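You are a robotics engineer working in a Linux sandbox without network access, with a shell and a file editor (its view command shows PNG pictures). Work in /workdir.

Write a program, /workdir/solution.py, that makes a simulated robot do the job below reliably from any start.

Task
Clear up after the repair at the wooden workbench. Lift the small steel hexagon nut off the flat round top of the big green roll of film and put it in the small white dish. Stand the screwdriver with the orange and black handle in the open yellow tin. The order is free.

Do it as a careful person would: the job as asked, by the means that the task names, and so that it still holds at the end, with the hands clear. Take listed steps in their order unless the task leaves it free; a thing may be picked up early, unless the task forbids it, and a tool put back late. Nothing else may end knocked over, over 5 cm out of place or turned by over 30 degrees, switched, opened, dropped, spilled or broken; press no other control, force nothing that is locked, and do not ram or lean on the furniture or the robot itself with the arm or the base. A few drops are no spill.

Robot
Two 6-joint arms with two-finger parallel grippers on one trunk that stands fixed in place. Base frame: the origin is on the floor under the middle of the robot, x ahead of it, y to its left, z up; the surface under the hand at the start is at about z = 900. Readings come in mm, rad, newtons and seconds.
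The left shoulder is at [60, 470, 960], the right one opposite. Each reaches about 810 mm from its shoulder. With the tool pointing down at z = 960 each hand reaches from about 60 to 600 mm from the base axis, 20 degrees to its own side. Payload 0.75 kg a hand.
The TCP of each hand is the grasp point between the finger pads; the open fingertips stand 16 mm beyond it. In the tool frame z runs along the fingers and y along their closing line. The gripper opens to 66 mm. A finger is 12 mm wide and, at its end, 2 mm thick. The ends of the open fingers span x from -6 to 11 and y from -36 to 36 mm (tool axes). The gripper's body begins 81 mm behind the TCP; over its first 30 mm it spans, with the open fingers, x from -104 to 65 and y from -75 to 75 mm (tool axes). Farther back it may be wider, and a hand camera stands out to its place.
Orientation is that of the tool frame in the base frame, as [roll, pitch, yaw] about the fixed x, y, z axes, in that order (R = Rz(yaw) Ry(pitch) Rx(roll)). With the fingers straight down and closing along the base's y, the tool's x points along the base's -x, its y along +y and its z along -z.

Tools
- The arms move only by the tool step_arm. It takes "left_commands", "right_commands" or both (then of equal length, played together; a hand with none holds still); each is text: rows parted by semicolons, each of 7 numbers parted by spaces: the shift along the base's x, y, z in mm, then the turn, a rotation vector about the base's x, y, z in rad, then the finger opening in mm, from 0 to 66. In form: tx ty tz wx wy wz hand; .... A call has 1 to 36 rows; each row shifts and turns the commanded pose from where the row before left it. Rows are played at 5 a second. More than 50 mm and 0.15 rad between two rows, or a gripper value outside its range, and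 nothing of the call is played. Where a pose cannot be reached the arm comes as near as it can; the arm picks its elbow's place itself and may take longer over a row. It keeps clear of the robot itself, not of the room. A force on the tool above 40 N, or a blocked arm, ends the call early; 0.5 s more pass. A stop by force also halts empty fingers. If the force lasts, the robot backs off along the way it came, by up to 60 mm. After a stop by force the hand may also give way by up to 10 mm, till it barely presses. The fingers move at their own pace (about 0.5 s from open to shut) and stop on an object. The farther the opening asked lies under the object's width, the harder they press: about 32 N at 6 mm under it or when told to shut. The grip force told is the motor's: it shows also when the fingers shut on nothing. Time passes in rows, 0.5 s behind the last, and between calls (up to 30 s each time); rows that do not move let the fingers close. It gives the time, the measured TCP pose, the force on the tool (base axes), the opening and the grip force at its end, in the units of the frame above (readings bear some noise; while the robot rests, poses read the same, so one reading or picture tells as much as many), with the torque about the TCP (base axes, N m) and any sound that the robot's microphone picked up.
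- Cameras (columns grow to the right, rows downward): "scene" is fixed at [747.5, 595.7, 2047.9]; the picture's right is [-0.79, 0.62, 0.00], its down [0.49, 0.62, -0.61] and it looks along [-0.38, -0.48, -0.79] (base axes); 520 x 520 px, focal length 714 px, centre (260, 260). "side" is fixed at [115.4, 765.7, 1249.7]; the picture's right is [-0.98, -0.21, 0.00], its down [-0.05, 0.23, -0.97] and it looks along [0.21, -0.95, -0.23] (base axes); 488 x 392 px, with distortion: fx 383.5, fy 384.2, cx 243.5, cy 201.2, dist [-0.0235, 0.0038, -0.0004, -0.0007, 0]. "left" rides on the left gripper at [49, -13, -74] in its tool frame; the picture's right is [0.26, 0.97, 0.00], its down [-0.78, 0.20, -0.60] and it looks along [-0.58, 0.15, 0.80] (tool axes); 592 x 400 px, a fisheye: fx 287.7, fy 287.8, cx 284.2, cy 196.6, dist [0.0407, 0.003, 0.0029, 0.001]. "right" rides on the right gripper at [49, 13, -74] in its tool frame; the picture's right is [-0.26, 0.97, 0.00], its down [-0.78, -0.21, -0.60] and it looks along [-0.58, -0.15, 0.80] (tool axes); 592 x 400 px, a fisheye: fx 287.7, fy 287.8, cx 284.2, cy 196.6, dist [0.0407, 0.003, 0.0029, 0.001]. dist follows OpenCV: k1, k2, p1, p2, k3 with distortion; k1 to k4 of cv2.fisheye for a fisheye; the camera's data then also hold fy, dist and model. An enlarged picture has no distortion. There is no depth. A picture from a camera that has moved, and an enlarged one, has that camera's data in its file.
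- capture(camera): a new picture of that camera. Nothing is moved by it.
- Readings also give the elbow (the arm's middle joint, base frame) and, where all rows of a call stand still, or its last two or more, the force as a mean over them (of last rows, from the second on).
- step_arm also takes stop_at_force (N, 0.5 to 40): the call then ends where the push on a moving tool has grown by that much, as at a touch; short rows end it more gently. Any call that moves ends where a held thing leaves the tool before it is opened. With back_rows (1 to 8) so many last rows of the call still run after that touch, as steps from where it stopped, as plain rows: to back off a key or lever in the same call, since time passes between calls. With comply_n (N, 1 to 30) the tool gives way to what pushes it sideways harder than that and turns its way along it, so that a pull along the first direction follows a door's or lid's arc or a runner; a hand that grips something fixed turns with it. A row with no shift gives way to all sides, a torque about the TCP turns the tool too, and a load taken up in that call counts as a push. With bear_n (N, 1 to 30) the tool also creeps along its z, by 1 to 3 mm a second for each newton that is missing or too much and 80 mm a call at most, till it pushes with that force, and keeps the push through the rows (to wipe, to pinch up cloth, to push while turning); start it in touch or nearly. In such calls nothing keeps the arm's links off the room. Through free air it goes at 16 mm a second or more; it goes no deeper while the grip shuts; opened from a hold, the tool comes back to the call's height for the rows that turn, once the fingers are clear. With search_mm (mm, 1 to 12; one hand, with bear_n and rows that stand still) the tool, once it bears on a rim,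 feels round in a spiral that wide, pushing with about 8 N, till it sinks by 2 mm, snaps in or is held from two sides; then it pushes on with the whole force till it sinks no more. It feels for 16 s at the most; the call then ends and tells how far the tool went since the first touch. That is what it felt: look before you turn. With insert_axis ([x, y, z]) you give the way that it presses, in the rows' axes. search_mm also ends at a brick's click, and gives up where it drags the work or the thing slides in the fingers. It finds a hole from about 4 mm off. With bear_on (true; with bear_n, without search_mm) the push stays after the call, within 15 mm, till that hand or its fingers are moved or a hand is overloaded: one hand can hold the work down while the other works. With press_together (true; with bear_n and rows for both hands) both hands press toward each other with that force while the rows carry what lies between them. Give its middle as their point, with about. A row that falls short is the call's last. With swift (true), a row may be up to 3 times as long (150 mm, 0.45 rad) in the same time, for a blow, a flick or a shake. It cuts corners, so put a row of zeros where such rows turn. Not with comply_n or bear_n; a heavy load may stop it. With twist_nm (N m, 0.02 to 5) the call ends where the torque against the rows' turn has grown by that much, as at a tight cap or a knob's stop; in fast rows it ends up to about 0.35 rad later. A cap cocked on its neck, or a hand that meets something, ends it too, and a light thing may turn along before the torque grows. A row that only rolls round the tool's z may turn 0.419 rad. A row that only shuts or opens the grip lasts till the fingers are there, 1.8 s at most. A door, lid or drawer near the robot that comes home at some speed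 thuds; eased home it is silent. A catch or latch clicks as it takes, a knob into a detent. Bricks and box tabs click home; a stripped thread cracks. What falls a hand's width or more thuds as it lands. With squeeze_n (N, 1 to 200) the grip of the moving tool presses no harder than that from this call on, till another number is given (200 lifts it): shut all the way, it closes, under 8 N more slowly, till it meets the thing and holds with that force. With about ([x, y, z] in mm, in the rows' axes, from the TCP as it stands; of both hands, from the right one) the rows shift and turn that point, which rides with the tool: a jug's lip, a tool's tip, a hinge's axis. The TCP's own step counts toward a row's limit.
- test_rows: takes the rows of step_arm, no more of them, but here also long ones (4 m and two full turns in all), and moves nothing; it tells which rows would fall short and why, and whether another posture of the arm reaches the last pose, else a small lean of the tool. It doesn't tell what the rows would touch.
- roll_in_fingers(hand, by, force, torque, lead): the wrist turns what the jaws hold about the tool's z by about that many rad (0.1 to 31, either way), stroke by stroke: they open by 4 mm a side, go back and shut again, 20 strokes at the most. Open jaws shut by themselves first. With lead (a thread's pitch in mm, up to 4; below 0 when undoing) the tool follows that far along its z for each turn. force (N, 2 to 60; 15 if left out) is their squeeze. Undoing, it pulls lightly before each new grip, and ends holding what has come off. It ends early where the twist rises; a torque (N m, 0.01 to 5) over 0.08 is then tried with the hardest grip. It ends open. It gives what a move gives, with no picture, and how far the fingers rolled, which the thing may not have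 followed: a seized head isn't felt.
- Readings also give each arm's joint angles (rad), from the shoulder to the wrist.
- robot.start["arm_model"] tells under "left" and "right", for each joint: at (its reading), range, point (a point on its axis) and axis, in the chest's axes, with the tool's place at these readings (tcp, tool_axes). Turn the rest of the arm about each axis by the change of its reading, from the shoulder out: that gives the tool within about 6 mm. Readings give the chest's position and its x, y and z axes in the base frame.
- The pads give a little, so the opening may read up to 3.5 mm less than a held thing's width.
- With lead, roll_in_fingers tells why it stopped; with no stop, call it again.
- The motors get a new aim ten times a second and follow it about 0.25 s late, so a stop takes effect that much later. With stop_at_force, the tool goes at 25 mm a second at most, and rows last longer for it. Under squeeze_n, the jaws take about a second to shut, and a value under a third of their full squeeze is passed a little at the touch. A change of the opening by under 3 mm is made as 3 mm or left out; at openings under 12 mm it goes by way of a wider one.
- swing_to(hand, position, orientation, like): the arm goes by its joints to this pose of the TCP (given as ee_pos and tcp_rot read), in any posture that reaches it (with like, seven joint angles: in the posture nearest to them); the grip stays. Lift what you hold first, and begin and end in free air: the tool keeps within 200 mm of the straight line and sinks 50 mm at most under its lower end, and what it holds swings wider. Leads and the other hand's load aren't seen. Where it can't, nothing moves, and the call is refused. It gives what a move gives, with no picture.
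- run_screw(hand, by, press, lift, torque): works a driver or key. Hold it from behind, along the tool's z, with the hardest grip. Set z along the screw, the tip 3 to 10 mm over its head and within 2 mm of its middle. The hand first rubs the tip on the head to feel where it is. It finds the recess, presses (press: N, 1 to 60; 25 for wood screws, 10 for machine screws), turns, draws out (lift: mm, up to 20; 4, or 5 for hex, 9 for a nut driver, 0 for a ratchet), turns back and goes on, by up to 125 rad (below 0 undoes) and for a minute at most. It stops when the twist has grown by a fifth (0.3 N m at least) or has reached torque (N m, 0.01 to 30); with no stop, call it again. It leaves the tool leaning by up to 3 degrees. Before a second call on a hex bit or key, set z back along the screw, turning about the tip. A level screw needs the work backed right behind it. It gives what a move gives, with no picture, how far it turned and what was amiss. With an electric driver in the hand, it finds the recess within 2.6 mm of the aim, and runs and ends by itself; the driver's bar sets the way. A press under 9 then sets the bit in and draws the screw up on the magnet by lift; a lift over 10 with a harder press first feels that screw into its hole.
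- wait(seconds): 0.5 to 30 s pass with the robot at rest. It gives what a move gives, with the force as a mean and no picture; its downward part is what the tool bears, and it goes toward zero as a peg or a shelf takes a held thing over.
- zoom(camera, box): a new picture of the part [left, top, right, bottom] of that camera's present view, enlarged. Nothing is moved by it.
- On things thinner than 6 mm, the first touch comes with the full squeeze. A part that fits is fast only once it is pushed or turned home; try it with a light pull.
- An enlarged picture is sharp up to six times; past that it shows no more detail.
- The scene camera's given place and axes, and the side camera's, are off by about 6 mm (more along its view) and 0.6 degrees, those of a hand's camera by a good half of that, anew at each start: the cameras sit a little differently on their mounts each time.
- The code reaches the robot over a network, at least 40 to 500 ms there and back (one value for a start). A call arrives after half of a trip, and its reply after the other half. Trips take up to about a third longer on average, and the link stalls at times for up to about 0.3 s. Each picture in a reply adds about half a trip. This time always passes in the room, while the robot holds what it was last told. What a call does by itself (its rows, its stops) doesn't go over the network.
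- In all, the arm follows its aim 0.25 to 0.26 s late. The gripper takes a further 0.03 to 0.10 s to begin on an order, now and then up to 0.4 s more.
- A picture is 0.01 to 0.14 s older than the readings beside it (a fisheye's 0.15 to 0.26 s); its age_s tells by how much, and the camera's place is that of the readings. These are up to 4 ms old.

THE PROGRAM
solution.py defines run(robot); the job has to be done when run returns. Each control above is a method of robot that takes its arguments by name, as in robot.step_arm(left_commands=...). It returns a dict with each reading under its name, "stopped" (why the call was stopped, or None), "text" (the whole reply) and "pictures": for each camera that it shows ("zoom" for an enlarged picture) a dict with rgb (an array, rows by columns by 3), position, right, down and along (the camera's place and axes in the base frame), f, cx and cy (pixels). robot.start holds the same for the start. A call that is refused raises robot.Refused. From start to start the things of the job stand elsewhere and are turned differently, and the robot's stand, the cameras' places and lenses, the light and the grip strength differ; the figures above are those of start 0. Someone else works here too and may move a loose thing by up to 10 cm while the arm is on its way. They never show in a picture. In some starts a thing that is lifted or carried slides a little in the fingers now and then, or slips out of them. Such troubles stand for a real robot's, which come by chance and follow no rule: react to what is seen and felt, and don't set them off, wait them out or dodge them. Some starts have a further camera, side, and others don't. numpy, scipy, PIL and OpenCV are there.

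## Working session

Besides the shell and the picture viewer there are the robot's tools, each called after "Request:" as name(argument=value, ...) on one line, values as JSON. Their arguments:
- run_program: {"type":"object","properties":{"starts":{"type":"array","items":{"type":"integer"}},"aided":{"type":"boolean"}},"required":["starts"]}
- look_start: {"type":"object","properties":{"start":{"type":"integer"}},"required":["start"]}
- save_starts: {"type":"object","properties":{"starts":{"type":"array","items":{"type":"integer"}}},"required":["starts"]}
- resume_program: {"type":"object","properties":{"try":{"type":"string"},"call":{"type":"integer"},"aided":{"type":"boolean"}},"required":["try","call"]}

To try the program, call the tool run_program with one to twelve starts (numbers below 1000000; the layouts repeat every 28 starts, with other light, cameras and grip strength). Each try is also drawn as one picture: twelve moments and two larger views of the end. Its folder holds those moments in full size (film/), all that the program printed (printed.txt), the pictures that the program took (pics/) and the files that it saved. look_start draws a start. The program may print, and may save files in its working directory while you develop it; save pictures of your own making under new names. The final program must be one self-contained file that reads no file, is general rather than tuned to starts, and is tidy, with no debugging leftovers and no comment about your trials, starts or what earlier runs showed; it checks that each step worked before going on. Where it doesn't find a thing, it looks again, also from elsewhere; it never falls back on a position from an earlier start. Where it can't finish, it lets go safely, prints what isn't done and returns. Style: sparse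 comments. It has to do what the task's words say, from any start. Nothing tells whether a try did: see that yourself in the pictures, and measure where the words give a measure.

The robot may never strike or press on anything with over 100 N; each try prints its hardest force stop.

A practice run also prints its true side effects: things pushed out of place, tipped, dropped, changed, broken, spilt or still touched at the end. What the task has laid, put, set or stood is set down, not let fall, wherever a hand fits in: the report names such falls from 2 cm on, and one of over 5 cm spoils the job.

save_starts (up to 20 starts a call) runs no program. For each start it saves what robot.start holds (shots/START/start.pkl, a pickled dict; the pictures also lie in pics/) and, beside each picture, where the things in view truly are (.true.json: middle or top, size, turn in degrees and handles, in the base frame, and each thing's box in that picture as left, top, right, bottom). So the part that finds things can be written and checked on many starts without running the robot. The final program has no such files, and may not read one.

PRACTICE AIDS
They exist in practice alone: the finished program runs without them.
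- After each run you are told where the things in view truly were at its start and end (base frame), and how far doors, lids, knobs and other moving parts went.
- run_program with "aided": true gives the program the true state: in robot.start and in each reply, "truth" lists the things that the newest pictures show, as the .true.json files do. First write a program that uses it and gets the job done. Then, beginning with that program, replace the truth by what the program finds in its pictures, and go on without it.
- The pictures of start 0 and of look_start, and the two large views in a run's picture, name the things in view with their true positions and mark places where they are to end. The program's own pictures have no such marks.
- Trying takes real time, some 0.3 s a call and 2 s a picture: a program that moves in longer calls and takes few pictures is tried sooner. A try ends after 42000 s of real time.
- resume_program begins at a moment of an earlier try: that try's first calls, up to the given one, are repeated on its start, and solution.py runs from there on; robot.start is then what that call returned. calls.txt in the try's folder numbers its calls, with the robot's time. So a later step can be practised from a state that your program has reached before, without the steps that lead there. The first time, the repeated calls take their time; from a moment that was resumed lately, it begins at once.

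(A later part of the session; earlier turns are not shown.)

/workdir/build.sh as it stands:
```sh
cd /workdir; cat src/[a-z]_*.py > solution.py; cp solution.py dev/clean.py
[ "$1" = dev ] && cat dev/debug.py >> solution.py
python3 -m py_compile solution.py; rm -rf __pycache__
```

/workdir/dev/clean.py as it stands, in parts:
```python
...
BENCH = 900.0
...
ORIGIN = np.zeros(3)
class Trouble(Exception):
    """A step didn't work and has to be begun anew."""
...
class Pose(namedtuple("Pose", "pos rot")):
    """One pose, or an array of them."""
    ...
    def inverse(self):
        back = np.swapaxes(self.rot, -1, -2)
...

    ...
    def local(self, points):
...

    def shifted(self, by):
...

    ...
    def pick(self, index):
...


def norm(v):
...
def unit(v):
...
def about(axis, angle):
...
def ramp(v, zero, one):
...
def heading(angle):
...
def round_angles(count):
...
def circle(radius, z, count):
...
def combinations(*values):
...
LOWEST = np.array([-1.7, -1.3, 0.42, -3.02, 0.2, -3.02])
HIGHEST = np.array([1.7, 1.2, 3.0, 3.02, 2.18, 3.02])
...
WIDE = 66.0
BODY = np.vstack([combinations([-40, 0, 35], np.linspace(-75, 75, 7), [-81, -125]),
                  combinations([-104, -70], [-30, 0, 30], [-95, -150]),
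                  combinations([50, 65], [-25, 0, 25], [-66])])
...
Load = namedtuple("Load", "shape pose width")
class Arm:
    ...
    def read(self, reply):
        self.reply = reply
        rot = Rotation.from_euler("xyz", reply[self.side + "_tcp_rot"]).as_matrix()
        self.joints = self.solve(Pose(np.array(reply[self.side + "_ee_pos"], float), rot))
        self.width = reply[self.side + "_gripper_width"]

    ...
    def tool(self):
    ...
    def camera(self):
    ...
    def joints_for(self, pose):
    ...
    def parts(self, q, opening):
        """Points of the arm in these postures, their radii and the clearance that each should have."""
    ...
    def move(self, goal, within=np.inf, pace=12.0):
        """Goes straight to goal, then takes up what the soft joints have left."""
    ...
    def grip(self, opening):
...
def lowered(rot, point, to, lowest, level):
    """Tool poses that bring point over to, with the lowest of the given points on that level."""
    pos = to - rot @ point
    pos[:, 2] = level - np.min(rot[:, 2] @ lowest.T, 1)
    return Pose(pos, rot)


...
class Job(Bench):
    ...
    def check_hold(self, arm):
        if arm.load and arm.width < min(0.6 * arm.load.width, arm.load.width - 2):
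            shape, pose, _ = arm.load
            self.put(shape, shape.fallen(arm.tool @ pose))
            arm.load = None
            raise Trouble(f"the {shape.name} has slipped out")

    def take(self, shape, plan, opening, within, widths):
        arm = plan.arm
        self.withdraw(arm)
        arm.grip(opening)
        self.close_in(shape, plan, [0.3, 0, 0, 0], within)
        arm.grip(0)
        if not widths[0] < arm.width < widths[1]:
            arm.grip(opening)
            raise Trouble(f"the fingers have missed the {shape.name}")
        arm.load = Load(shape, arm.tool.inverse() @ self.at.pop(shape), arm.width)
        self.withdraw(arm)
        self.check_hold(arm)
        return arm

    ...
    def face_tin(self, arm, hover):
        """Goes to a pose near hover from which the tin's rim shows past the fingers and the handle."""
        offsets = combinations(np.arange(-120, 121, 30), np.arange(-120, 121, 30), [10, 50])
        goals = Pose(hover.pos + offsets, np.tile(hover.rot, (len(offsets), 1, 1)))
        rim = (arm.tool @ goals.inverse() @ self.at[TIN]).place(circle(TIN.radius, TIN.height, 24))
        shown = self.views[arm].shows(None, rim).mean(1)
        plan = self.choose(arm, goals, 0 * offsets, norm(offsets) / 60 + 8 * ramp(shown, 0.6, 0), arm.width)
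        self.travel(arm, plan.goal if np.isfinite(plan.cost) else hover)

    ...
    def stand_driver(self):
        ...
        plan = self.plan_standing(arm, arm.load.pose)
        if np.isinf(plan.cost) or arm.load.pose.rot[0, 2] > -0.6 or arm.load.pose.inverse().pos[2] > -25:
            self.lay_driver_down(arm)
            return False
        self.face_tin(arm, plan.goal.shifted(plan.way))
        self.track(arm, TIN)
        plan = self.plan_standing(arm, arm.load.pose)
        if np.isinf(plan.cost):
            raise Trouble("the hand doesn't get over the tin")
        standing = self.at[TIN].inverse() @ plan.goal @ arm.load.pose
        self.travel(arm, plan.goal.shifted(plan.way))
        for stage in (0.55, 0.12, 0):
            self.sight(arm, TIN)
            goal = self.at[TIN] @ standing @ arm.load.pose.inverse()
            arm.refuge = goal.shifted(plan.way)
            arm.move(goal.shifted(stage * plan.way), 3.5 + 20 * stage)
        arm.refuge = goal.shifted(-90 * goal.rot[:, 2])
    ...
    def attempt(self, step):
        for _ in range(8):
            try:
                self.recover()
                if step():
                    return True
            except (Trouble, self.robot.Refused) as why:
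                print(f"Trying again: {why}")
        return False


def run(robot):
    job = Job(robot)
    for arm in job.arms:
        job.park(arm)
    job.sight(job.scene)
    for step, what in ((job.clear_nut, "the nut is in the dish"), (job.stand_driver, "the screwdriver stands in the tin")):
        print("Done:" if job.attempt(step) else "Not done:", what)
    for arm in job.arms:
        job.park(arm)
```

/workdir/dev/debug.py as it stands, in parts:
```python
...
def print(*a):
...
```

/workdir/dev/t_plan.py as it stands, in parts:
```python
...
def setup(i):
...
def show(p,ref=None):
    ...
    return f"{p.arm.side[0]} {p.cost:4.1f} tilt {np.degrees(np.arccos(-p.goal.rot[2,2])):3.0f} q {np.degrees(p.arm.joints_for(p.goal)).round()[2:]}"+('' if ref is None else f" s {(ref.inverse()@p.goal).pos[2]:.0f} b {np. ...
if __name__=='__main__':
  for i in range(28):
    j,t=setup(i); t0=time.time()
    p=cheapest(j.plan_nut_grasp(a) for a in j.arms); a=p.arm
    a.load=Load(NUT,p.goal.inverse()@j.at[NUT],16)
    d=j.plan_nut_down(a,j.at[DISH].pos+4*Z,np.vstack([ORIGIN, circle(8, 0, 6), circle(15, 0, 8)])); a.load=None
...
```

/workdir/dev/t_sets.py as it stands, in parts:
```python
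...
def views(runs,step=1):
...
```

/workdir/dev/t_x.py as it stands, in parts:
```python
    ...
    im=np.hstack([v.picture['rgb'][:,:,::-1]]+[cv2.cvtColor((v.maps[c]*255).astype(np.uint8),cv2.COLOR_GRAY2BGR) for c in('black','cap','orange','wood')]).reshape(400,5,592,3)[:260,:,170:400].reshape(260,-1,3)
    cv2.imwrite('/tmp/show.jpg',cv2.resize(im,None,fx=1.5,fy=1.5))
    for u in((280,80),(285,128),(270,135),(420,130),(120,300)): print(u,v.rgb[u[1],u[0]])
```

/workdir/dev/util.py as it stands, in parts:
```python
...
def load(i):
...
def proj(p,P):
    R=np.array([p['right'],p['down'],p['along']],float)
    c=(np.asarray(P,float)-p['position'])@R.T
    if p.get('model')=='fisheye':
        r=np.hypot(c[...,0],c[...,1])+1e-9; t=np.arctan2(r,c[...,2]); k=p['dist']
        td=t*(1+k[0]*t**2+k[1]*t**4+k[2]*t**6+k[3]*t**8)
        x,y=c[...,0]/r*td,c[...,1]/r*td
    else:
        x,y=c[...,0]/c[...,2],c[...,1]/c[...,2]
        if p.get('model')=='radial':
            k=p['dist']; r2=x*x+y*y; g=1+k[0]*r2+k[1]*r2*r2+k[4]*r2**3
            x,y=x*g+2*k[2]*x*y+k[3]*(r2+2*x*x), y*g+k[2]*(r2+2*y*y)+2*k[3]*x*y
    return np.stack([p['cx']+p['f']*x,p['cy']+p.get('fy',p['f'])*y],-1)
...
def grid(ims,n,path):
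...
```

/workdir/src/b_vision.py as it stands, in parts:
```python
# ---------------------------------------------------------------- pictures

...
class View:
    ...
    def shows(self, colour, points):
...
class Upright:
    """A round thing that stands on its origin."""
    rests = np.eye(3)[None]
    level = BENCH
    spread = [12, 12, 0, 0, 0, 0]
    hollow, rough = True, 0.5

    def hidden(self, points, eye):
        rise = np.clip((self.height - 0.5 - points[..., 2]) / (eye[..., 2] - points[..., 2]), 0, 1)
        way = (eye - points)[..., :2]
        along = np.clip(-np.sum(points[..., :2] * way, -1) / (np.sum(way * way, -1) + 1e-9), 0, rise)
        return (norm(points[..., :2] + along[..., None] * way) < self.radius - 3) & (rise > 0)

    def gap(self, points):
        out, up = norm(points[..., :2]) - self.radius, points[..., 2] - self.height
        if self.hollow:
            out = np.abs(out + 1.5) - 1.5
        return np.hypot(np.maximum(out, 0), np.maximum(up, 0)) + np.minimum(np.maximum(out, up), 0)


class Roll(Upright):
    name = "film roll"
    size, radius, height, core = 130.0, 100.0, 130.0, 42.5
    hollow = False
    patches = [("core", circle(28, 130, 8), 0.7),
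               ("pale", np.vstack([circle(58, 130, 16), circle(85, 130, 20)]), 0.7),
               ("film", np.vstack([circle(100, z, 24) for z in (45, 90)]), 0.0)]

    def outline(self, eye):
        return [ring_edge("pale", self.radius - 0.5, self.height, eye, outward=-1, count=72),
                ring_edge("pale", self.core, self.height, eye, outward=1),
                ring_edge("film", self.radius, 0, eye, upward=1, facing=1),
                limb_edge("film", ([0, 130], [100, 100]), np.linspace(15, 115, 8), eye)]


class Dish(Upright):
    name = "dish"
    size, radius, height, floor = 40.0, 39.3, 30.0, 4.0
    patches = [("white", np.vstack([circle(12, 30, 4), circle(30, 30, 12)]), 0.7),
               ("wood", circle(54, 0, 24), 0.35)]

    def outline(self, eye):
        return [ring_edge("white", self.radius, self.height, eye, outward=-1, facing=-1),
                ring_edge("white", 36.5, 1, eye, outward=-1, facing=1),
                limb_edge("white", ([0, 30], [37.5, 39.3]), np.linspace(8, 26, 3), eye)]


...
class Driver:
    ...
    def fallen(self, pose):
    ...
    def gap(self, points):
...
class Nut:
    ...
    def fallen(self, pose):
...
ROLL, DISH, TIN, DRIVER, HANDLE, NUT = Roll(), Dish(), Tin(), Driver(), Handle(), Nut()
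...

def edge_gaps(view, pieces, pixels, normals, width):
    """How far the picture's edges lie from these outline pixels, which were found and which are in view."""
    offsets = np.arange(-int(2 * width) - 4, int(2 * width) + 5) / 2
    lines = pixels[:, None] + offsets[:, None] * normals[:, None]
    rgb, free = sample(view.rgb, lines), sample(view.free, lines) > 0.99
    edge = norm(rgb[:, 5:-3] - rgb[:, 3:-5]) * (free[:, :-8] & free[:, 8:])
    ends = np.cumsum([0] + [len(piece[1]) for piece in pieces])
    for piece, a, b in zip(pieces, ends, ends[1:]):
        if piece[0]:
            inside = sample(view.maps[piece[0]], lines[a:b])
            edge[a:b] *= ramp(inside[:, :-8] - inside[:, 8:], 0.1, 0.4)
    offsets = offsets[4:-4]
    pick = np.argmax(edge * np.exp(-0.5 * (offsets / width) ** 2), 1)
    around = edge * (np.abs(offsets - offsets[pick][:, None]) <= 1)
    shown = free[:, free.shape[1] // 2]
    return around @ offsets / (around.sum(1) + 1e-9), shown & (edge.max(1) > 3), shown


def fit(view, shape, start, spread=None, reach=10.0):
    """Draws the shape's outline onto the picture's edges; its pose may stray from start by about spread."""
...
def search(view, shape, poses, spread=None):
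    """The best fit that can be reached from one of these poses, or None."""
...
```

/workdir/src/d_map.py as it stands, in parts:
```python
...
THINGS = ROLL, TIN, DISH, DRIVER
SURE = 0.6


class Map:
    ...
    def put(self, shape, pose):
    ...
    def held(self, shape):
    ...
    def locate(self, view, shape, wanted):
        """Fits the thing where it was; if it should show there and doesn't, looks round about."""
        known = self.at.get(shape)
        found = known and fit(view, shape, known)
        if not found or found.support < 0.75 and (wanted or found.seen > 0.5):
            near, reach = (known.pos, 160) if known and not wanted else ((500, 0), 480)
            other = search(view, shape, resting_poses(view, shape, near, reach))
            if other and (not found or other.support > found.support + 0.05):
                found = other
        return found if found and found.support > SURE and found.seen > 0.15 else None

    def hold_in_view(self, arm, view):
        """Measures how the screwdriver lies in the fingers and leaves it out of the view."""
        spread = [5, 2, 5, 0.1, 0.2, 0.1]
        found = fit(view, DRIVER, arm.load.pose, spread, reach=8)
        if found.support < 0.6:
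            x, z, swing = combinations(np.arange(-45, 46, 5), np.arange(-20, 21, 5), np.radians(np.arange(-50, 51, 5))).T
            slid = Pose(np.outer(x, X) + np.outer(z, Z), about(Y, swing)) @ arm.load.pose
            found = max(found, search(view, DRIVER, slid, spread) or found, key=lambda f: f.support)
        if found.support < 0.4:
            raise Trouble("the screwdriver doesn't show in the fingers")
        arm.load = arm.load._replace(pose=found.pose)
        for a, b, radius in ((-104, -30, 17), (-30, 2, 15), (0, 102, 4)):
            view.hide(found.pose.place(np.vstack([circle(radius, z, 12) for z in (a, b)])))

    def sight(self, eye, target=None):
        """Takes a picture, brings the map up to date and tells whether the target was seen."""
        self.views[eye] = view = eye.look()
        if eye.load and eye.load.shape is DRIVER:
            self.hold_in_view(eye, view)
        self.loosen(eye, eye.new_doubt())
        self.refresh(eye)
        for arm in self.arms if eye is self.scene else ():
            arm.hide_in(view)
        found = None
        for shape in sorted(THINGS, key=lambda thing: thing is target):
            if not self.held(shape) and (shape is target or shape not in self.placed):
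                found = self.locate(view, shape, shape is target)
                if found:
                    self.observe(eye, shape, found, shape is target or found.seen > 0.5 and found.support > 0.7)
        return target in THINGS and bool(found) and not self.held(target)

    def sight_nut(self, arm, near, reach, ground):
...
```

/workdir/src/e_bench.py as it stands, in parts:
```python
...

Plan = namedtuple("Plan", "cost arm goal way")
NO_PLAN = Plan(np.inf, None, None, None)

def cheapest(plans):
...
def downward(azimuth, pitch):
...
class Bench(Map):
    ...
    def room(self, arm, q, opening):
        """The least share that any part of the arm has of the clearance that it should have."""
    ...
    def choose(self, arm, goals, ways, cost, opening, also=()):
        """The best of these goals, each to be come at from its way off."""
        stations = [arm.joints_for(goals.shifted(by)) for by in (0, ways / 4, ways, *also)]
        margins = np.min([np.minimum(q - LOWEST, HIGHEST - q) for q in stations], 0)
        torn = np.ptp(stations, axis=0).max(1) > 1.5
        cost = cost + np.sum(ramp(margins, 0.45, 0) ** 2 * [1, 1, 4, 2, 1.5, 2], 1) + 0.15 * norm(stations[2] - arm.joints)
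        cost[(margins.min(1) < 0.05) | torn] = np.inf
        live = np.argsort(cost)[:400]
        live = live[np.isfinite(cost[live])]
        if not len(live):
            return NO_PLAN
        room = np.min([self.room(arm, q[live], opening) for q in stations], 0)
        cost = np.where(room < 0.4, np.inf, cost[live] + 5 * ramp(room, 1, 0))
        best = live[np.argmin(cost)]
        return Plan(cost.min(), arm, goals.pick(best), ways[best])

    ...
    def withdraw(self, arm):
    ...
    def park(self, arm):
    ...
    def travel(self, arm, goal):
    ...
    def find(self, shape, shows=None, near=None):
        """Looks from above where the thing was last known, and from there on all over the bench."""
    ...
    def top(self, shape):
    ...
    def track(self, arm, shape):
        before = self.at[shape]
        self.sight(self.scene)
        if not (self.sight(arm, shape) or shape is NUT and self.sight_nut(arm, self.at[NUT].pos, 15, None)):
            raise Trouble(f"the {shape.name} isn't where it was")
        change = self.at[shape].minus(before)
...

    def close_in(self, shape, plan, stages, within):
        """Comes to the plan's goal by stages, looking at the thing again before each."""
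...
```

```bash
cd /workdir && python3 - <<'E'
def sub(p,*pairs):
    s=open(p).read()
    for a,b in pairs:
        assert s.count(a)==1,(p,a,s.count(a))
        s=s.replace(a,b)
    open(p,'w').write(s)
sub('src/b_vision.py',
 ("    hollow, rough = True, 0.5\n","    hollow, rough = False, 0.5\n"),
 ("    hollow = False\n    patches","    patches"),
 ("    size, radius, height, floor = 40.0, 39.3, 30.0, 4.0\n","    size, radius, height, floor, hollow = 40.0, 39.3, 30.0, 4.0, True\n"))
sub('src/d_map.py',
 ("SURE = 0.6\n",""),
 ('''            if other and (not found or other.support > found.support + 0.05):
                found = other
        return found if found and found.support > SURE and found.seen > 0.15 else None
''','''            if other and sureness(other) > 0.62 and (not found or other.support > found.support + 0.05):
                return other
        return found if found and found.support > (0.5 if wanted else 0.6) and found.seen > 0.15 else None

    def hidden_from(self, eye, shape):
        return fit(self.views[eye], shape, self.at[shape]).seen < 0.2
'''),
 ('''        if found.support < 0.4:
            raise Trouble("the screwdriver doesn't''','''        if found.support < 0.3:
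            raise Trouble("the screwdriver doesn't'''),
 ("shape is target or found.seen > 0.5 and found.support > 0.7)","shape is target or sureness(found) > 0.62)"))
sub('src/b_vision.py',
 ('''def edge_gaps(''','''def sureness(found):
    return found.support * np.sqrt(found.seen)


def edge_gaps('''))
sub('src/e_bench.py',
 ('Plan = namedtuple("Plan", "cost arm goal way")\nNO_PLAN = Plan(np.inf, None, None, None)','Plan = namedtuple("Plan", "cost arm goal way opening")\nNO_PLAN = Plan(np.inf, None, None, None, None)'),
 ("for by in (0, ways / 4, ways, *also)]","for by in (0, ways / 4, ways, ways / 2, *also)]"),
 ("np.where(room < 0.4, np.inf, cost[live] + 5 * ramp(room, 1, 0))","np.where(room < 0.25, np.inf, cost[live] + 5 * ramp(room, 1, 0) + 20 * ramp(room, 0.5, 0))"),
 ("goals.pick(best), ways[best])","goals.pick(best), ways[best], opening)"),
 ('''        if not (self.sight(arm, shape) or shape is NUT and self.sight_nut(arm, self.at[NUT].pos, 15, None)):
            raise''','''        seen = self.sight(arm, shape) or shape is NUT and self.sight_nut(arm, self.at[NUT].pos, 15, None)
        if not seen and not (arm.load and self.hidden_from(arm, shape)):
            raise'''))
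E
cat > src/f_job.py <<'E'


# ---------------------------------------------------------------- the job

PAD = 3.4
TIPS = combinations([-1.4, 8.1], [0], [16])
LEAN = np.radians(20)


def lowered(rot, point, to, lowest, level):
    """Tool poses that bring point over to, with the lowest of the given points on that level."""
    pos = to - rot @ point
    pos[:, 2] = level - np.min(rot[:, 2] @ lowest.T, 1)
    return Pose(pos, rot)


def driver_grips(places, pitches, rolls=(0,), skews=(0,), flips=(0,)):
    """Tool poses in the screwdriver's frame, and their costs; angles in degrees."""
    place, pitch, roll, skew, flip = combinations(places, *map(np.radians, (pitches, rolls, skews, flips))).T
    rot = about(Z, roll) @ about(Y, np.pi / 2 - pitch) @ about(Z, skew + flip)
    pos = np.outer(place, Z) - PAD * rot[..., 0] - (6 + 18 * np.abs(roll) * (place < 0))[:, None] * rot[..., 2]
    return Pose(pos, rot), np.abs(place + 58) / 30 + 2 * (pitch - 0.15) ** 2 + 12 * roll ** 2 + 8 * skew ** 2


def leaning(tin, side, lean, off, spin=0.0):
    """Poses of the screwdriver with its tip on the tin's floor, off the middle away from the side it leans to."""
    rot = about(Z, side) @ about(Y, lean) @ about(Z, spin) @ about(X, np.pi)
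    return Pose(tin.pos + TIN.floor * Z - off[:, None] * heading(side) - DRIVER.half * rot[..., 2], rot)


class Job(Bench):
    def holder(self):
        return next((arm for arm in self.arms if arm.load), None)

    def check_hold(self, arm):
        if arm.load and arm.width < min(0.6 * arm.load.width, arm.load.width - 2):
            shape, pose, _ = arm.load
            self.put(shape, shape.fallen(arm.tool @ pose))
            arm.load = None
            raise Trouble(f"the {shape.name} has slipped out")

    def take(self, shape, plan, within, widths):
        if np.isinf(plan.cost):
            raise Trouble(f"no hand gets at the {shape.name}")
        arm = plan.arm
        self.withdraw(arm)
        arm.grip(plan.opening)
        self.close_in(shape, plan, [0.3, 0, 0, 0], within)
        arm.grip(0)
        if not widths[0] < arm.width < widths[1]:
            arm.grip(plan.opening)
            raise Trouble(f"the fingers have missed the {shape.name}")
        arm.load = Load(shape, arm.tool.inverse() @ self.at.pop(shape), arm.width)
        self.withdraw(arm)
        self.check_hold(arm)
        return arm

    def release(self, arm, opening, into=None):
        self.check_hold(arm)
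        shape, pose, _ = arm.load
        if into is TIN:
            self.placed[shape] = arm.tool @ pose
        elif not into:
            self.put(shape, shape.fallen(arm.tool @ pose))
        arm.load = None
        arm.grip(opening)
        self.withdraw(arm)
        arm.grip(WIDE)

    def bare(self, points):
        return np.max([view.shows("wood", points) for view in self.views.values()], 0) > 0.5

    def lay_down(self, arm):
        """Lays what the hand holds on bare wood."""
        self.sight(self.scene)
        plan = self.plan_driver_down(arm) if arm.load.shape is DRIVER else self.plan_nut_aside(arm)
        if np.isinf(plan.cost):
            raise Trouble(f"there is no free place for the {arm.load.shape.name}")
        lying = plan.goal @ arm.load.pose
        self.travel(arm, plan.goal.shifted(plan.way))
        for stage in (0.3, 0):
            self.sight(arm)
            goal = lying @ arm.load.pose.inverse()
            arm.refuge = goal.shifted(plan.way)
            arm.move(goal.shifted(stage * plan.way), 2 + 10 * stage)
        arm.refuge = goal.shifted(-100 * goal.rot[:, 2])
        self.release(arm, min(arm.width + 26, WIDE))

    # ------------------------------------------------------------ the nut

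    def plan_nut_grasp(self, arm):
        nut = self.at[NUT]
        flat, skew, pitch = combinations(round_angles(6), [-0.2, 0, 0.2], np.radians(np.arange(-45, 46, 5))).T
        rot = nut.rot @ downward(flat + skew, pitch)
        goals = lowered(rot, np.array([PAD, 0, 13]), nut.pos, TIPS, nut.pos[2] + 1)
        cost = 8 * skew ** 2 + 3 * pitch ** 2 + 3 * (1 - unit((goals @ arm.mount).pos - nut.pos)[:, 2])
        return self.choose(arm, goals, -80 * rot[..., 2], cost + 3 * (arm is not self.active), 40)

    def plan_nut_down(self, arm, centre, offsets):
        azimuth, pitch, k = combinations(round_angles(24), np.radians(np.arange(-40, 41, 8)), range(len(offsets))).T
        rot, offset, nut = downward(azimuth, pitch), offsets[k.astype(int)], arm.load.pose
        corners = nut.place(np.vstack([circle(NUT.radius, z, 6) for z in (0, NUT.height)]))
        goals = lowered(rot, corners.mean(0), centre + offset, np.vstack([TIPS, corners]), centre[2] + 2)
        cost = norm(offset) / 15 + pitch ** 2 + 8 * (1 - (rot @ nut.rot)[:, 2, 2])
        return self.choose(arm, goals, -90 * rot[..., 2], cost, 28)

    def plan_nut_aside(self, arm):
        spots = combinations(np.arange(340, 600, 50), np.arange(-260, 260, 50), [BENCH])
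        spots = spots[self.bare(spots[:, None] + circle(35, 0, 8)).all(1)]
        return cheapest(self.plan_nut_down(arm, spot, ORIGIN[None]) for spot in spots)

    def nut_shows(self, arm):
        eye, ahead = arm.camera.pos, arm.camera.rot[:, 2]
        below = np.r_[(eye + ahead * (eye[2] - BENCH) / max(-ahead[2], 0.7))[:2], BENCH]
        return self.sight_nut(arm, self.top(ROLL), 96, "pale") or self.sight_nut(arm, below, 220, "wood")

    def clear_nut(self):
        """Takes the nut one round further and tells whether it is seen in the dish."""
        arm = self.holder()
        if not arm:
            self.find(DISH)
            if self.sight_nut(self.active, self.at[DISH].pos + DISH.floor * Z, 30, None):
                return True
            if ROLL not in self.at:
                self.find(ROLL)
            self.find(NUT, self.nut_shows, self.top(ROLL) - 40 * X)
            arm = self.take(NUT, cheapest(self.plan_nut_grasp(arm) for arm in self.arms), 1.5, (4, 21))
        offsets = np.vstack([ORIGIN, circle(8, 0, 6), circle(15, 0, 8)])
        plan = self.plan_nut_down(arm, self.at[DISH].pos + DISH.floor * Z, offsets)
        if np.isinf(plan.cost):
            self.lay_down(arm)
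        else:
            self.close_in(DISH, plan, [0.5, 0.1, 0], 1.5)
            self.release(arm, arm.width + 12, DISH)
        return False

    # ------------------------------------------------------------ the screwdriver

    def plan_standing(self, arm, held):
        side, lean, off, spin = combinations(round_angles(12), [LEAN], [20], round_angles(24)).T
        goals = leaning(self.at[TIN], side, lean, off, spin).shifted(4 * Z) @ held.inverse()
        ways = 20 * heading(side) + (TIN.height + 25) * Z
        return self.choose(arm, goals, ways, 4 * goals.rot[:, 2, 1] ** 2, WIDE, [-90 * goals.rot[..., 2]])

    def plan_grasp(self, arm, opening, *choices):
        grips, cost = driver_grips(*choices)
        goals = self.at[DRIVER] @ grips
        return self.choose(arm, goals, -100 * goals.rot[..., 2], cost, opening)

    def plan_driver_grasp(self):
        """A grasp from which it goes straight into the tin, else any by which it can be laid nearer."""
        plans, rolls = [], np.arange(-16, 17, 8)
        for arm in self.arms:
            for pitch in np.arange(-30, 41, 10):
                plan = self.plan_grasp(arm, 58, [-58, -45], [pitch], rolls)
                if np.isfinite(plan.cost):
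                    then = self.plan_standing(arm, plan.goal.inverse() @ self.at[DRIVER])
                    plans.append(plan._replace(cost=plan.cost + then.cost - 5))
            for place in (-80, -58, -38, -12, 20, 55, 88):
                opening = 58 if place < 0 else 28
                plans.append(self.plan_grasp(arm, opening, [place], np.arange(-55, 51, 5), rolls, [-20, 0, 20], [0, 180]))
        return cheapest(plans)

    def plan_driver_down(self, arm):
        """A place on bare wood where the screwdriver is easy to take for the tin."""
        x, y, yaw, roll = combinations(np.arange(340, 600, 35), np.arange(-260, 200, 35), round_angles(18), [-0.25, 0, 0.25]).T
        lying = Pose(np.stack([x, y, np.full_like(x, DRIVER.level + 2)], 1), about(Z, yaw) @ about(Y, np.pi / 2))
        patch = lying.place(combinations([DRIVER.level + 2 - BENCH], [-40, 0, 40], np.linspace(-130, 130, 9)))
        free = self.bare(patch).all(1) & (self.gap(patch + 25 * Z).min(1) > 20)
        lying, roll = lying.pick(free), roll[free]
        goals = lying @ Pose(ORIGIN, about(Z, roll)) @ arm.load.pose.inverse()
        again = lying @ driver_grips([-58], [10])[0].pick(0)
        q = min(self.arms, key=lambda taker: norm(taker.shoulder - self.at[TIN].pos)).joints_for(again)
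        cost = 12 * goals.rot[:, 2, 1] ** 2 + 8 * np.sum(ramp(np.minimum(q - LOWEST, HIGHEST - q), 0.6, 0) ** 2, 1) \
            + 4 * ramp(self.gap(again.place(BODY)).min(1), 50, 0)
        return self.choose(arm, goals, np.tile(60 * Z, (len(cost), 1)), cost, min(arm.width + 26, WIDE), [-100 * goals.rot[..., 2]])

    def face_tin(self, arm, hover):
        """Goes to a pose near hover from which the tin's rim shows past the fingers and the handle."""
        offsets = combinations(np.arange(-120, 121, 30), np.arange(-120, 121, 30), [10, 50])
        goals = Pose(hover.pos + offsets, np.tile(hover.rot, (len(offsets), 1, 1)))
        rim = (arm.tool @ goals.inverse() @ self.at[TIN]).place(circle(TIN.radius, TIN.height, 24))
        shown = self.views[arm].shows(None, rim).mean(1)
        plan = self.choose(arm, goals, 0 * offsets, norm(offsets) / 60 + 8 * ramp(shown, 0.6, 0), arm.width)
        self.travel(arm, plan.goal if np.isfinite(plan.cost) else hover)

    def standing(self, arm):
        """Whether the hand's last view shows the handle where it rests with the tip in the tin."""
        side, off = combinations(round_angles(60), [10, 20, 30, 38]).T
        found = search(self.views[arm], HANDLE, leaning(self.at[TIN], side, 0.255 + 0.008 * off, off))
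        if not found or sureness(found) < 0.42:
            return False
        self.at.pop(DRIVER, None)
        self.placed[DRIVER] = found.pose
        return True

    def stand_driver(self):
        """Takes the screwdriver one round further and tells whether it is seen standing in the tin."""
        arm = self.holder()
        if not arm:
            self.find(TIN)
            if self.standing(self.active):
                return True
            self.find(DRIVER)
            arm = self.take(DRIVER, self.plan_driver_grasp(), 2.5, (1.5, 40))
        self.sight(arm)
        plan = self.plan_standing(arm, arm.load.pose)
        if np.isinf(plan.cost) or arm.load.pose.rot[0, 2] > -0.6 or arm.load.pose.inverse().pos[2] > -25:
            self.lay_down(arm)
            return False
        self.face_tin(arm, plan.goal.shifted(plan.way))
        self.track(arm, TIN)
        plan = self.plan_standing(arm, arm.load.pose)
        if np.isinf(plan.cost):
            raise Trouble("the hand doesn't get over the tin")
        standing = self.at[TIN].inverse() @ plan.goal @ arm.load.pose
        self.travel(arm, plan.goal.shifted(plan.way))
        for stage in (0.55, 0.12, 0):
            self.track(arm, TIN)
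            goal = self.at[TIN] @ standing @ arm.load.pose.inverse()
            arm.refuge = goal.shifted(plan.way)
            arm.move(goal.shifted(stage * plan.way), 3.5 + 20 * stage)
        self.check_hold(arm)
        arm.refuge = goal.shifted(-90 * goal.rot[:, 2])
        self.release(arm, WIDE, TIN)
        self.sight(arm, TIN)
        return self.standing(arm)

    # ------------------------------------------------------------ the whole

    def recover(self):
        for arm in self.arms:
            with suppress(Trouble):
                self.check_hold(arm)
            self.withdraw(arm)
            if not arm.load and arm.opening < WIDE:
                arm.grip(WIDE)

    def clear_hands(self):
        if self.holder():
            self.lay_down(self.holder())
        for arm in self.arms:
            self.park(arm)
        return True

    def attempt(self, step, rounds):
        for _ in range(rounds):
            try:
                self.recover()
                if step():
                    return True
            except (Trouble, self.robot.Refused) as why:
                print(f"Trying again: {why}")
        return False


def run(robot):
    job = Job(robot)
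    job.attempt(job.clear_hands, 3)
    for step, what in ((job.clear_nut, "the nut is in the dish"), (job.stand_driver, "the screwdriver stands in the tin")):
        done = not job.holder() and job.attempt(step, 12)
        print("Done:" if done else "Not done:", what)
        if not done:
            job.attempt(job.clear_hands, 4)
    if not job.attempt(job.clear_hands, 4):
        print("Not done: the hands are clear")
E
sh build.sh; cd dev; python3 - <<'E'
s=open('t_plan.py').read()
s=s[:s.index("if __name__")]+'''if __name__=='__main__':
  for i in range(28):
    j,t=setup(i); t0=time.time(); g=j.plan_driver_grasp(); h=g.goal.inverse()@j.at[DRIVER]
    print(i,show(g,j.at[DRIVER]),g.opening,'x',h.rot[:,2].round(2),'room %.2f'%j.room(g.arm,g.arm.joints_for(g.goal.pick(None)),g.opening)[0],'| tin',show(j.plan_standing(g.arm,h)),round(time.time()-t0,1))
'''
open('t_plan.py','w').write(s)
E
python3 t_plan.py
```

```text
0 r -0.5 tilt  25 q [  43.  -13.   67. -107.] s -38 b -20 58 x [-0.94  0.   -0.34] room 0.87 | tin r  1.2 tilt  90 q [82. 97. 76. 63.] 0.4
1 r -3.8 tilt  13 q [  56.   -4.   72. -122.] s -53 b -10 58 x [-0.98  0.   -0.17] room 1.75 | tin r  0.4 tilt  80 q [98. 90. 68. 63.] 0.6
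2 r -4.3 tilt  20 q [ 67. -20.  72.  75.] s -57 b 20 58 x [-0.94 -0.    0.34] room 1.11 | tin r  0.3 tilt  90 q [131. 100.  79.  46.] 0.6
3 l -4.1 tilt  20 q [94. -7. 48. 18.] s -57 b 20 58 x [-0.94  0.    0.34] room 1.77 | tin l  0.6 tilt  88 q [ 66. 110.  35.  74.] 0.6
4 r -3.8 tilt  10 q [ 71.   6.  69. 145.] s -54 b -10 58 x [-0.98  0.   -0.17] room 1.99 | tin r  0.5 tilt  83 q [ 75. -98.  45. -61.] 0.6
5 r -3.9 tilt  31 q [ 62. -30.  66.  56.] s -59 b 30 58 x [-0.87 -0.    0.5 ] room 1.04 | tin r  0.4 tilt  80 q [104.  97.  56.  59.] 0.2
6 r -4.2 tilt  30 q [ 54. -10.  54.  20.] s -58 b 30 58 x [-0.87 -0.    0.5 ] room 1.60 | tin r  0.3 tilt  80 q [118.  87.  77.  58.] 0.2
7 l -1.0 tilt  41 q [ 63.  39.  55. -57.] s -61 b 40 58 x [-0.77  0.    0.64] room 0.51 | tin l  0.4 tilt  70 q [ 77. -76.  46. -86.] 0.1Traceback (most recent call last):
  File "/workdir/dev/t_plan.py", line 15, in <module>
    j,t=setup(i); t0=time.time(); g=j.plan_driver_grasp(); h=g.goal.inverse()@j.at[DRIVER]
                                                             ^^^^^^^^^^^^^^
AttributeError: 'NoneType' object has no attribute 'inverse'
```

```bash
cd /workdir/dev; cat > t_8d.py <<'E'
from t_plan import *
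j,t=setup(8); arm=j.arms[1]
for s in (70,80,88,94):
  for flip in (0,180):
    P=combinations([s],np.arange(-65,-20,2.5),np.arange(-16,17,4),np.arange(-40,41,10),[flip])
    G,c=driver_grips([s],np.arange(-65,-20,2.5),np.arange(-16,17,4),np.arange(-40,41,10),[flip]); G=j.at[DRIVER]@G
    q=arm.joints_for(G); ok=np.flatnonzero(np.minimum(q-LOWEST,HIGHEST-q).min(1)>.05)
    pts,rad,want=arm.parts(q[ok],28); g=(j.gap(pts)-rad); room=(g/want).min(1)
    for k in np.argsort(-room)[:3]:
        i=ok[k]; w=np.argmin(g[k]/want)
        way=[min((j.room(arm,arm.joints_for(G.pick(i).shifted(f*d).pick(None)),28)[0]) for f in(.25,.5,1)) for d in(-100*G.rot[i,:,2],100*Z)]
        m=[np.minimum(x-LOWEST,HIGHEST-x).min() for x in (arm.joints_for(G.pick(i).shifted(d)) for d in(-100*G.rot[i,:,2],100*Z))]
        print(P[i],'room %.2f gap %.0f'%(room[k],g[k,w]),'q',np.degrees(q[i]).round(),'worst',G.pick(i).local(pts[k,w]).round(),pts[k,w].round(),'way',np.array(way),np.array(m))
E
python3 t_8d.py
```

```text
[ 70.  -47.5   0.  -30.    0. ] room -0.24 gap -0 q [15. 62. 28. 45. 73. 77.] worst [ -1. -16.  16.] [ 643. -162.  900.] way [ 0.41 -0.16] [ 0.26 -0.22]
[ 70. -50.   0. -30.   0.] room -0.26 gap -0 q [15. 60. 32. 48. 71. 74.] worst [ -1. -16.  16.] [ 643. -162.  900.] way [ 0.38 -0.09] [ 0.33 -0.22]
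[ 70.  -47.5   0.    0.    0. ] room -0.30 gap -7 q [ 15.  60.  30.  45.  72. 106.] worst [ 35. -75. -81.] [ 573. -194.  998.] way [ 0.38 -0.16] [ 0.29 -0.22]
[ 70. -55.  -4.   0. 180.] room 0.03 gap 1 q [ 14.  62.  30.  54.  73. -75.] worst [  0.  75. -81.] [ 573. -220.  973.] way [0.61 0.03] [ 0.29 -0.22]
[ 70.  -57.5  -4.    0.  180. ] room -0.04 gap -1 q [ 13.  61.  33.  57.  71. -78.] worst [-40.  75. -81.] [ 578. -202. 1004.] way [0.52 0.09] [ 0.32 -0.22]
[ 70. -55.  -4.  20. 180.] room -0.05 gap -1 q [ 14.  63.  28.  54.  73. -55.] worst [  0.  75. -81.] [ 582. -207.  994.] way [ 0.44 -0.01] [ 0.28 -0.22]
[ 80.  -47.5   0.   10.    0. ] room -0.11 gap -3 q [ 14.  58.  35.  46.  71. 114.] worst [  0. -75. -81.] [ 570. -218.  981.] way [0.48 0.06] [ 0.33 -0.22]
[ 80.  -47.5   0.  -20.    0. ] room -0.16 gap -4 q [14. 59. 33. 46. 72. 85.] worst [ 35. -75. -81.] [ 563. -221.  977.] way [ 0.5  -0.11] [ 0.31 -0.22]
[ 80. -50.  -4.  20.   0.] room -0.16 gap -4 q [ 13.  61.  30.  49.  75. 127.] worst [-104.   30.  -95.] [ 619. -318.  896.] way [0.48 0.36] [ 0.23 -0.22]
[ 80.  -52.5  -4.    0.  180. ] room 0.12 gap 3 q [ 13.  61.  30.  51.  74. -74.] worst [-40.  75. -81.] [ 578. -204. 1008.] way [0.76 0.26] [ 0.26 -0.22]
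[ 80. -55.  -4.  10. 180.] room 0.11 gap 3 q [ 13.  61.  33.  54.  72. -67.] worst [ 65. -25. -66.] [ 650. -270.  903.] way [0.71 0.23] [ 0.32 -0.22]
[ 80.  -52.5  -4.   10.  180. ] room 0.10 gap 3 q [ 13.  62.  29.  51.  74. -64.] worst [  0.  75. -81.] [ 576. -221.  986.] way [0.73 0.27] [ 0.25 -0.22]
[ 88.  -47.5  -4.   20.    0. ] room 0.10 gap 2 q [ 13.  61.  29.  46.  76. 128.] worst [-104.   30.  -95.] [ 618. -327.  902.] way [0.74 0.59] [ 0.18 -0.22]
[ 88.  -47.5   0.   10.    0. ] room 0.07 gap 2 q [ 14.  57.  38.  46.  71. 112.] worst [ 35. -75. -81.] [ 578. -204. 1007.] way [0.75 0.14] [ 0.35 -0.22]
[ 88.  -47.5   0.  -20.    0. ] room 0.07 gap 2 q [14. 57. 36. 46. 71. 83.] worst [-104.  -30.  -95.] [ 636. -330.  902.] way [0.75 0.12] [ 0.33 -0.22]
[ 88. -50.  -4. -30. 180.] room 0.28 gap 7 q [  13.   60.   31.   49.   75. -104.] worst [-40.  75. -81.] [ 559. -234.  977.] way [1.02 0.28] [ 0.23 -0.22]
[ 88.  -52.5  -4.   10.  180. ] room 0.28 gap 7 q [ 13.  60.  33.  52.  74. -66.] worst [ 65. -25. -66.] [ 649. -279.  907.] way [0.92 0.42] [ 0.28 -0.22]
[ 88.  -52.5  -4.  -30.  180. ] room 0.27 gap 6 q [  13.   59.   35.   52.   73. -107.] worst [ 65.  25. -66.] [ 644. -278.  906.] way [0.9  0.37] [ 0.31 -0.22]
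[ 94. -45.  -4.  10.   0.] room 0.31 gap 8 q [ 13.  62.  27.  43.  78. 120.] worst [-104.   30.  -95.] [ 637. -337.  908.] way [0.96 0.5 ] [ 0.1  -0.22]
[ 94. -45.   0. -20.   0.] room 0.23 gap 6 q [14. 57. 35. 43. 72. 85.] worst [ 35. -75. -81.] [ 561. -232.  980.] way [0.89 0.23] [ 0.29 -0.22]
[ 94. -45.  -4.  20.   0.] room 0.19 gap 5 q [ 13.  61.  28.  43.  78. 130.] worst [ -0. -75. -81.] [ 578. -222.  998.] way [0.85 0.73] [ 0.11 -0.22]
[ 94. -50.  -4. -30. 180.] room 0.45 gap 11 q [  13.   59.   34.   49.   74. -105.] worst [ 65.  25. -66.] [ 644. -285.  911.] way [1.12 0.51] [ 0.25 -0.22]
[ 94. -50.  -4.  10. 180.] room 0.43 gap 11 q [ 13.  60.  31.  49.  75. -64.] worst [  0.  75. -81.] [ 574. -232.  989.] way [1.08 0.55] [ 0.22 -0.22]
[ 94.  -47.5  -4.  -30.  180. ] room 0.42 gap 10 q [  13.   60.   30.   46.   76. -102.] worst [-40.  75. -81.] [ 559. -237.  980.] way [1.13 0.42] [ 0.17 -0.22]
```

```bash
cd /workdir/dev; cat > t_body.py <<'E'
from vis import *
from util import proj
ims=[]
for i in range(40):
    s,t=load(i)
    for cam in ('side','scene'):
        if cam not in s['pictures']: continue
        p=s['pictures'][cam]
        for side in('left','right'):
            T=Pose(np.array(s[side+'_ee_pos']),Rotation.from_euler('xyz',s[side+'_tcp_rot']).as_matrix())
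            c=T.place(-80*Z); d=c-p['position']; u=proj(p,c); r=int(p['f']*125/norm(d))
            h,w=p['rgb'].shape[:2]
            if d@p['along']<0 or not(r<u[0]<w-r and r<u[1]<h-r): continue
            e=unit(T.rot.T@-d)
            ims.append((r,i,cam,side,e,p,T,u))
ims.sort(key=lambda x:-x[0]*(1+abs(x[4][1])))
out=[]
for r,i,cam,side,e,p,T,u in ims[:12]:
    x0,y0=int(u[0])-r,int(u[1])-r; sc=440/(2*r)
    im=cv2.resize(p['rgb'][y0:y0+2*r,x0:x0+2*r,::-1],(440,440),interpolation=cv2.INTER_CUBIC); im=(255*(im/255)**.6).astype(np.uint8)
    for q in proj(p,T.place(np.vstack([BODY,[[0,33,16],[0,-33,16]]]))): cv2.circle(im,tuple(int(v) for v in (q-[x0,y0])*sc),2,(0,0,255),-1)
    cv2.putText(im,f'{i} {cam} {side} {e}',(4,16),0,.5,(255,0,0),1); out.append(im)
grid(out,4,'/tmp/show.jpg')
E
python3 t_body.py
```

```text
(no output)
```

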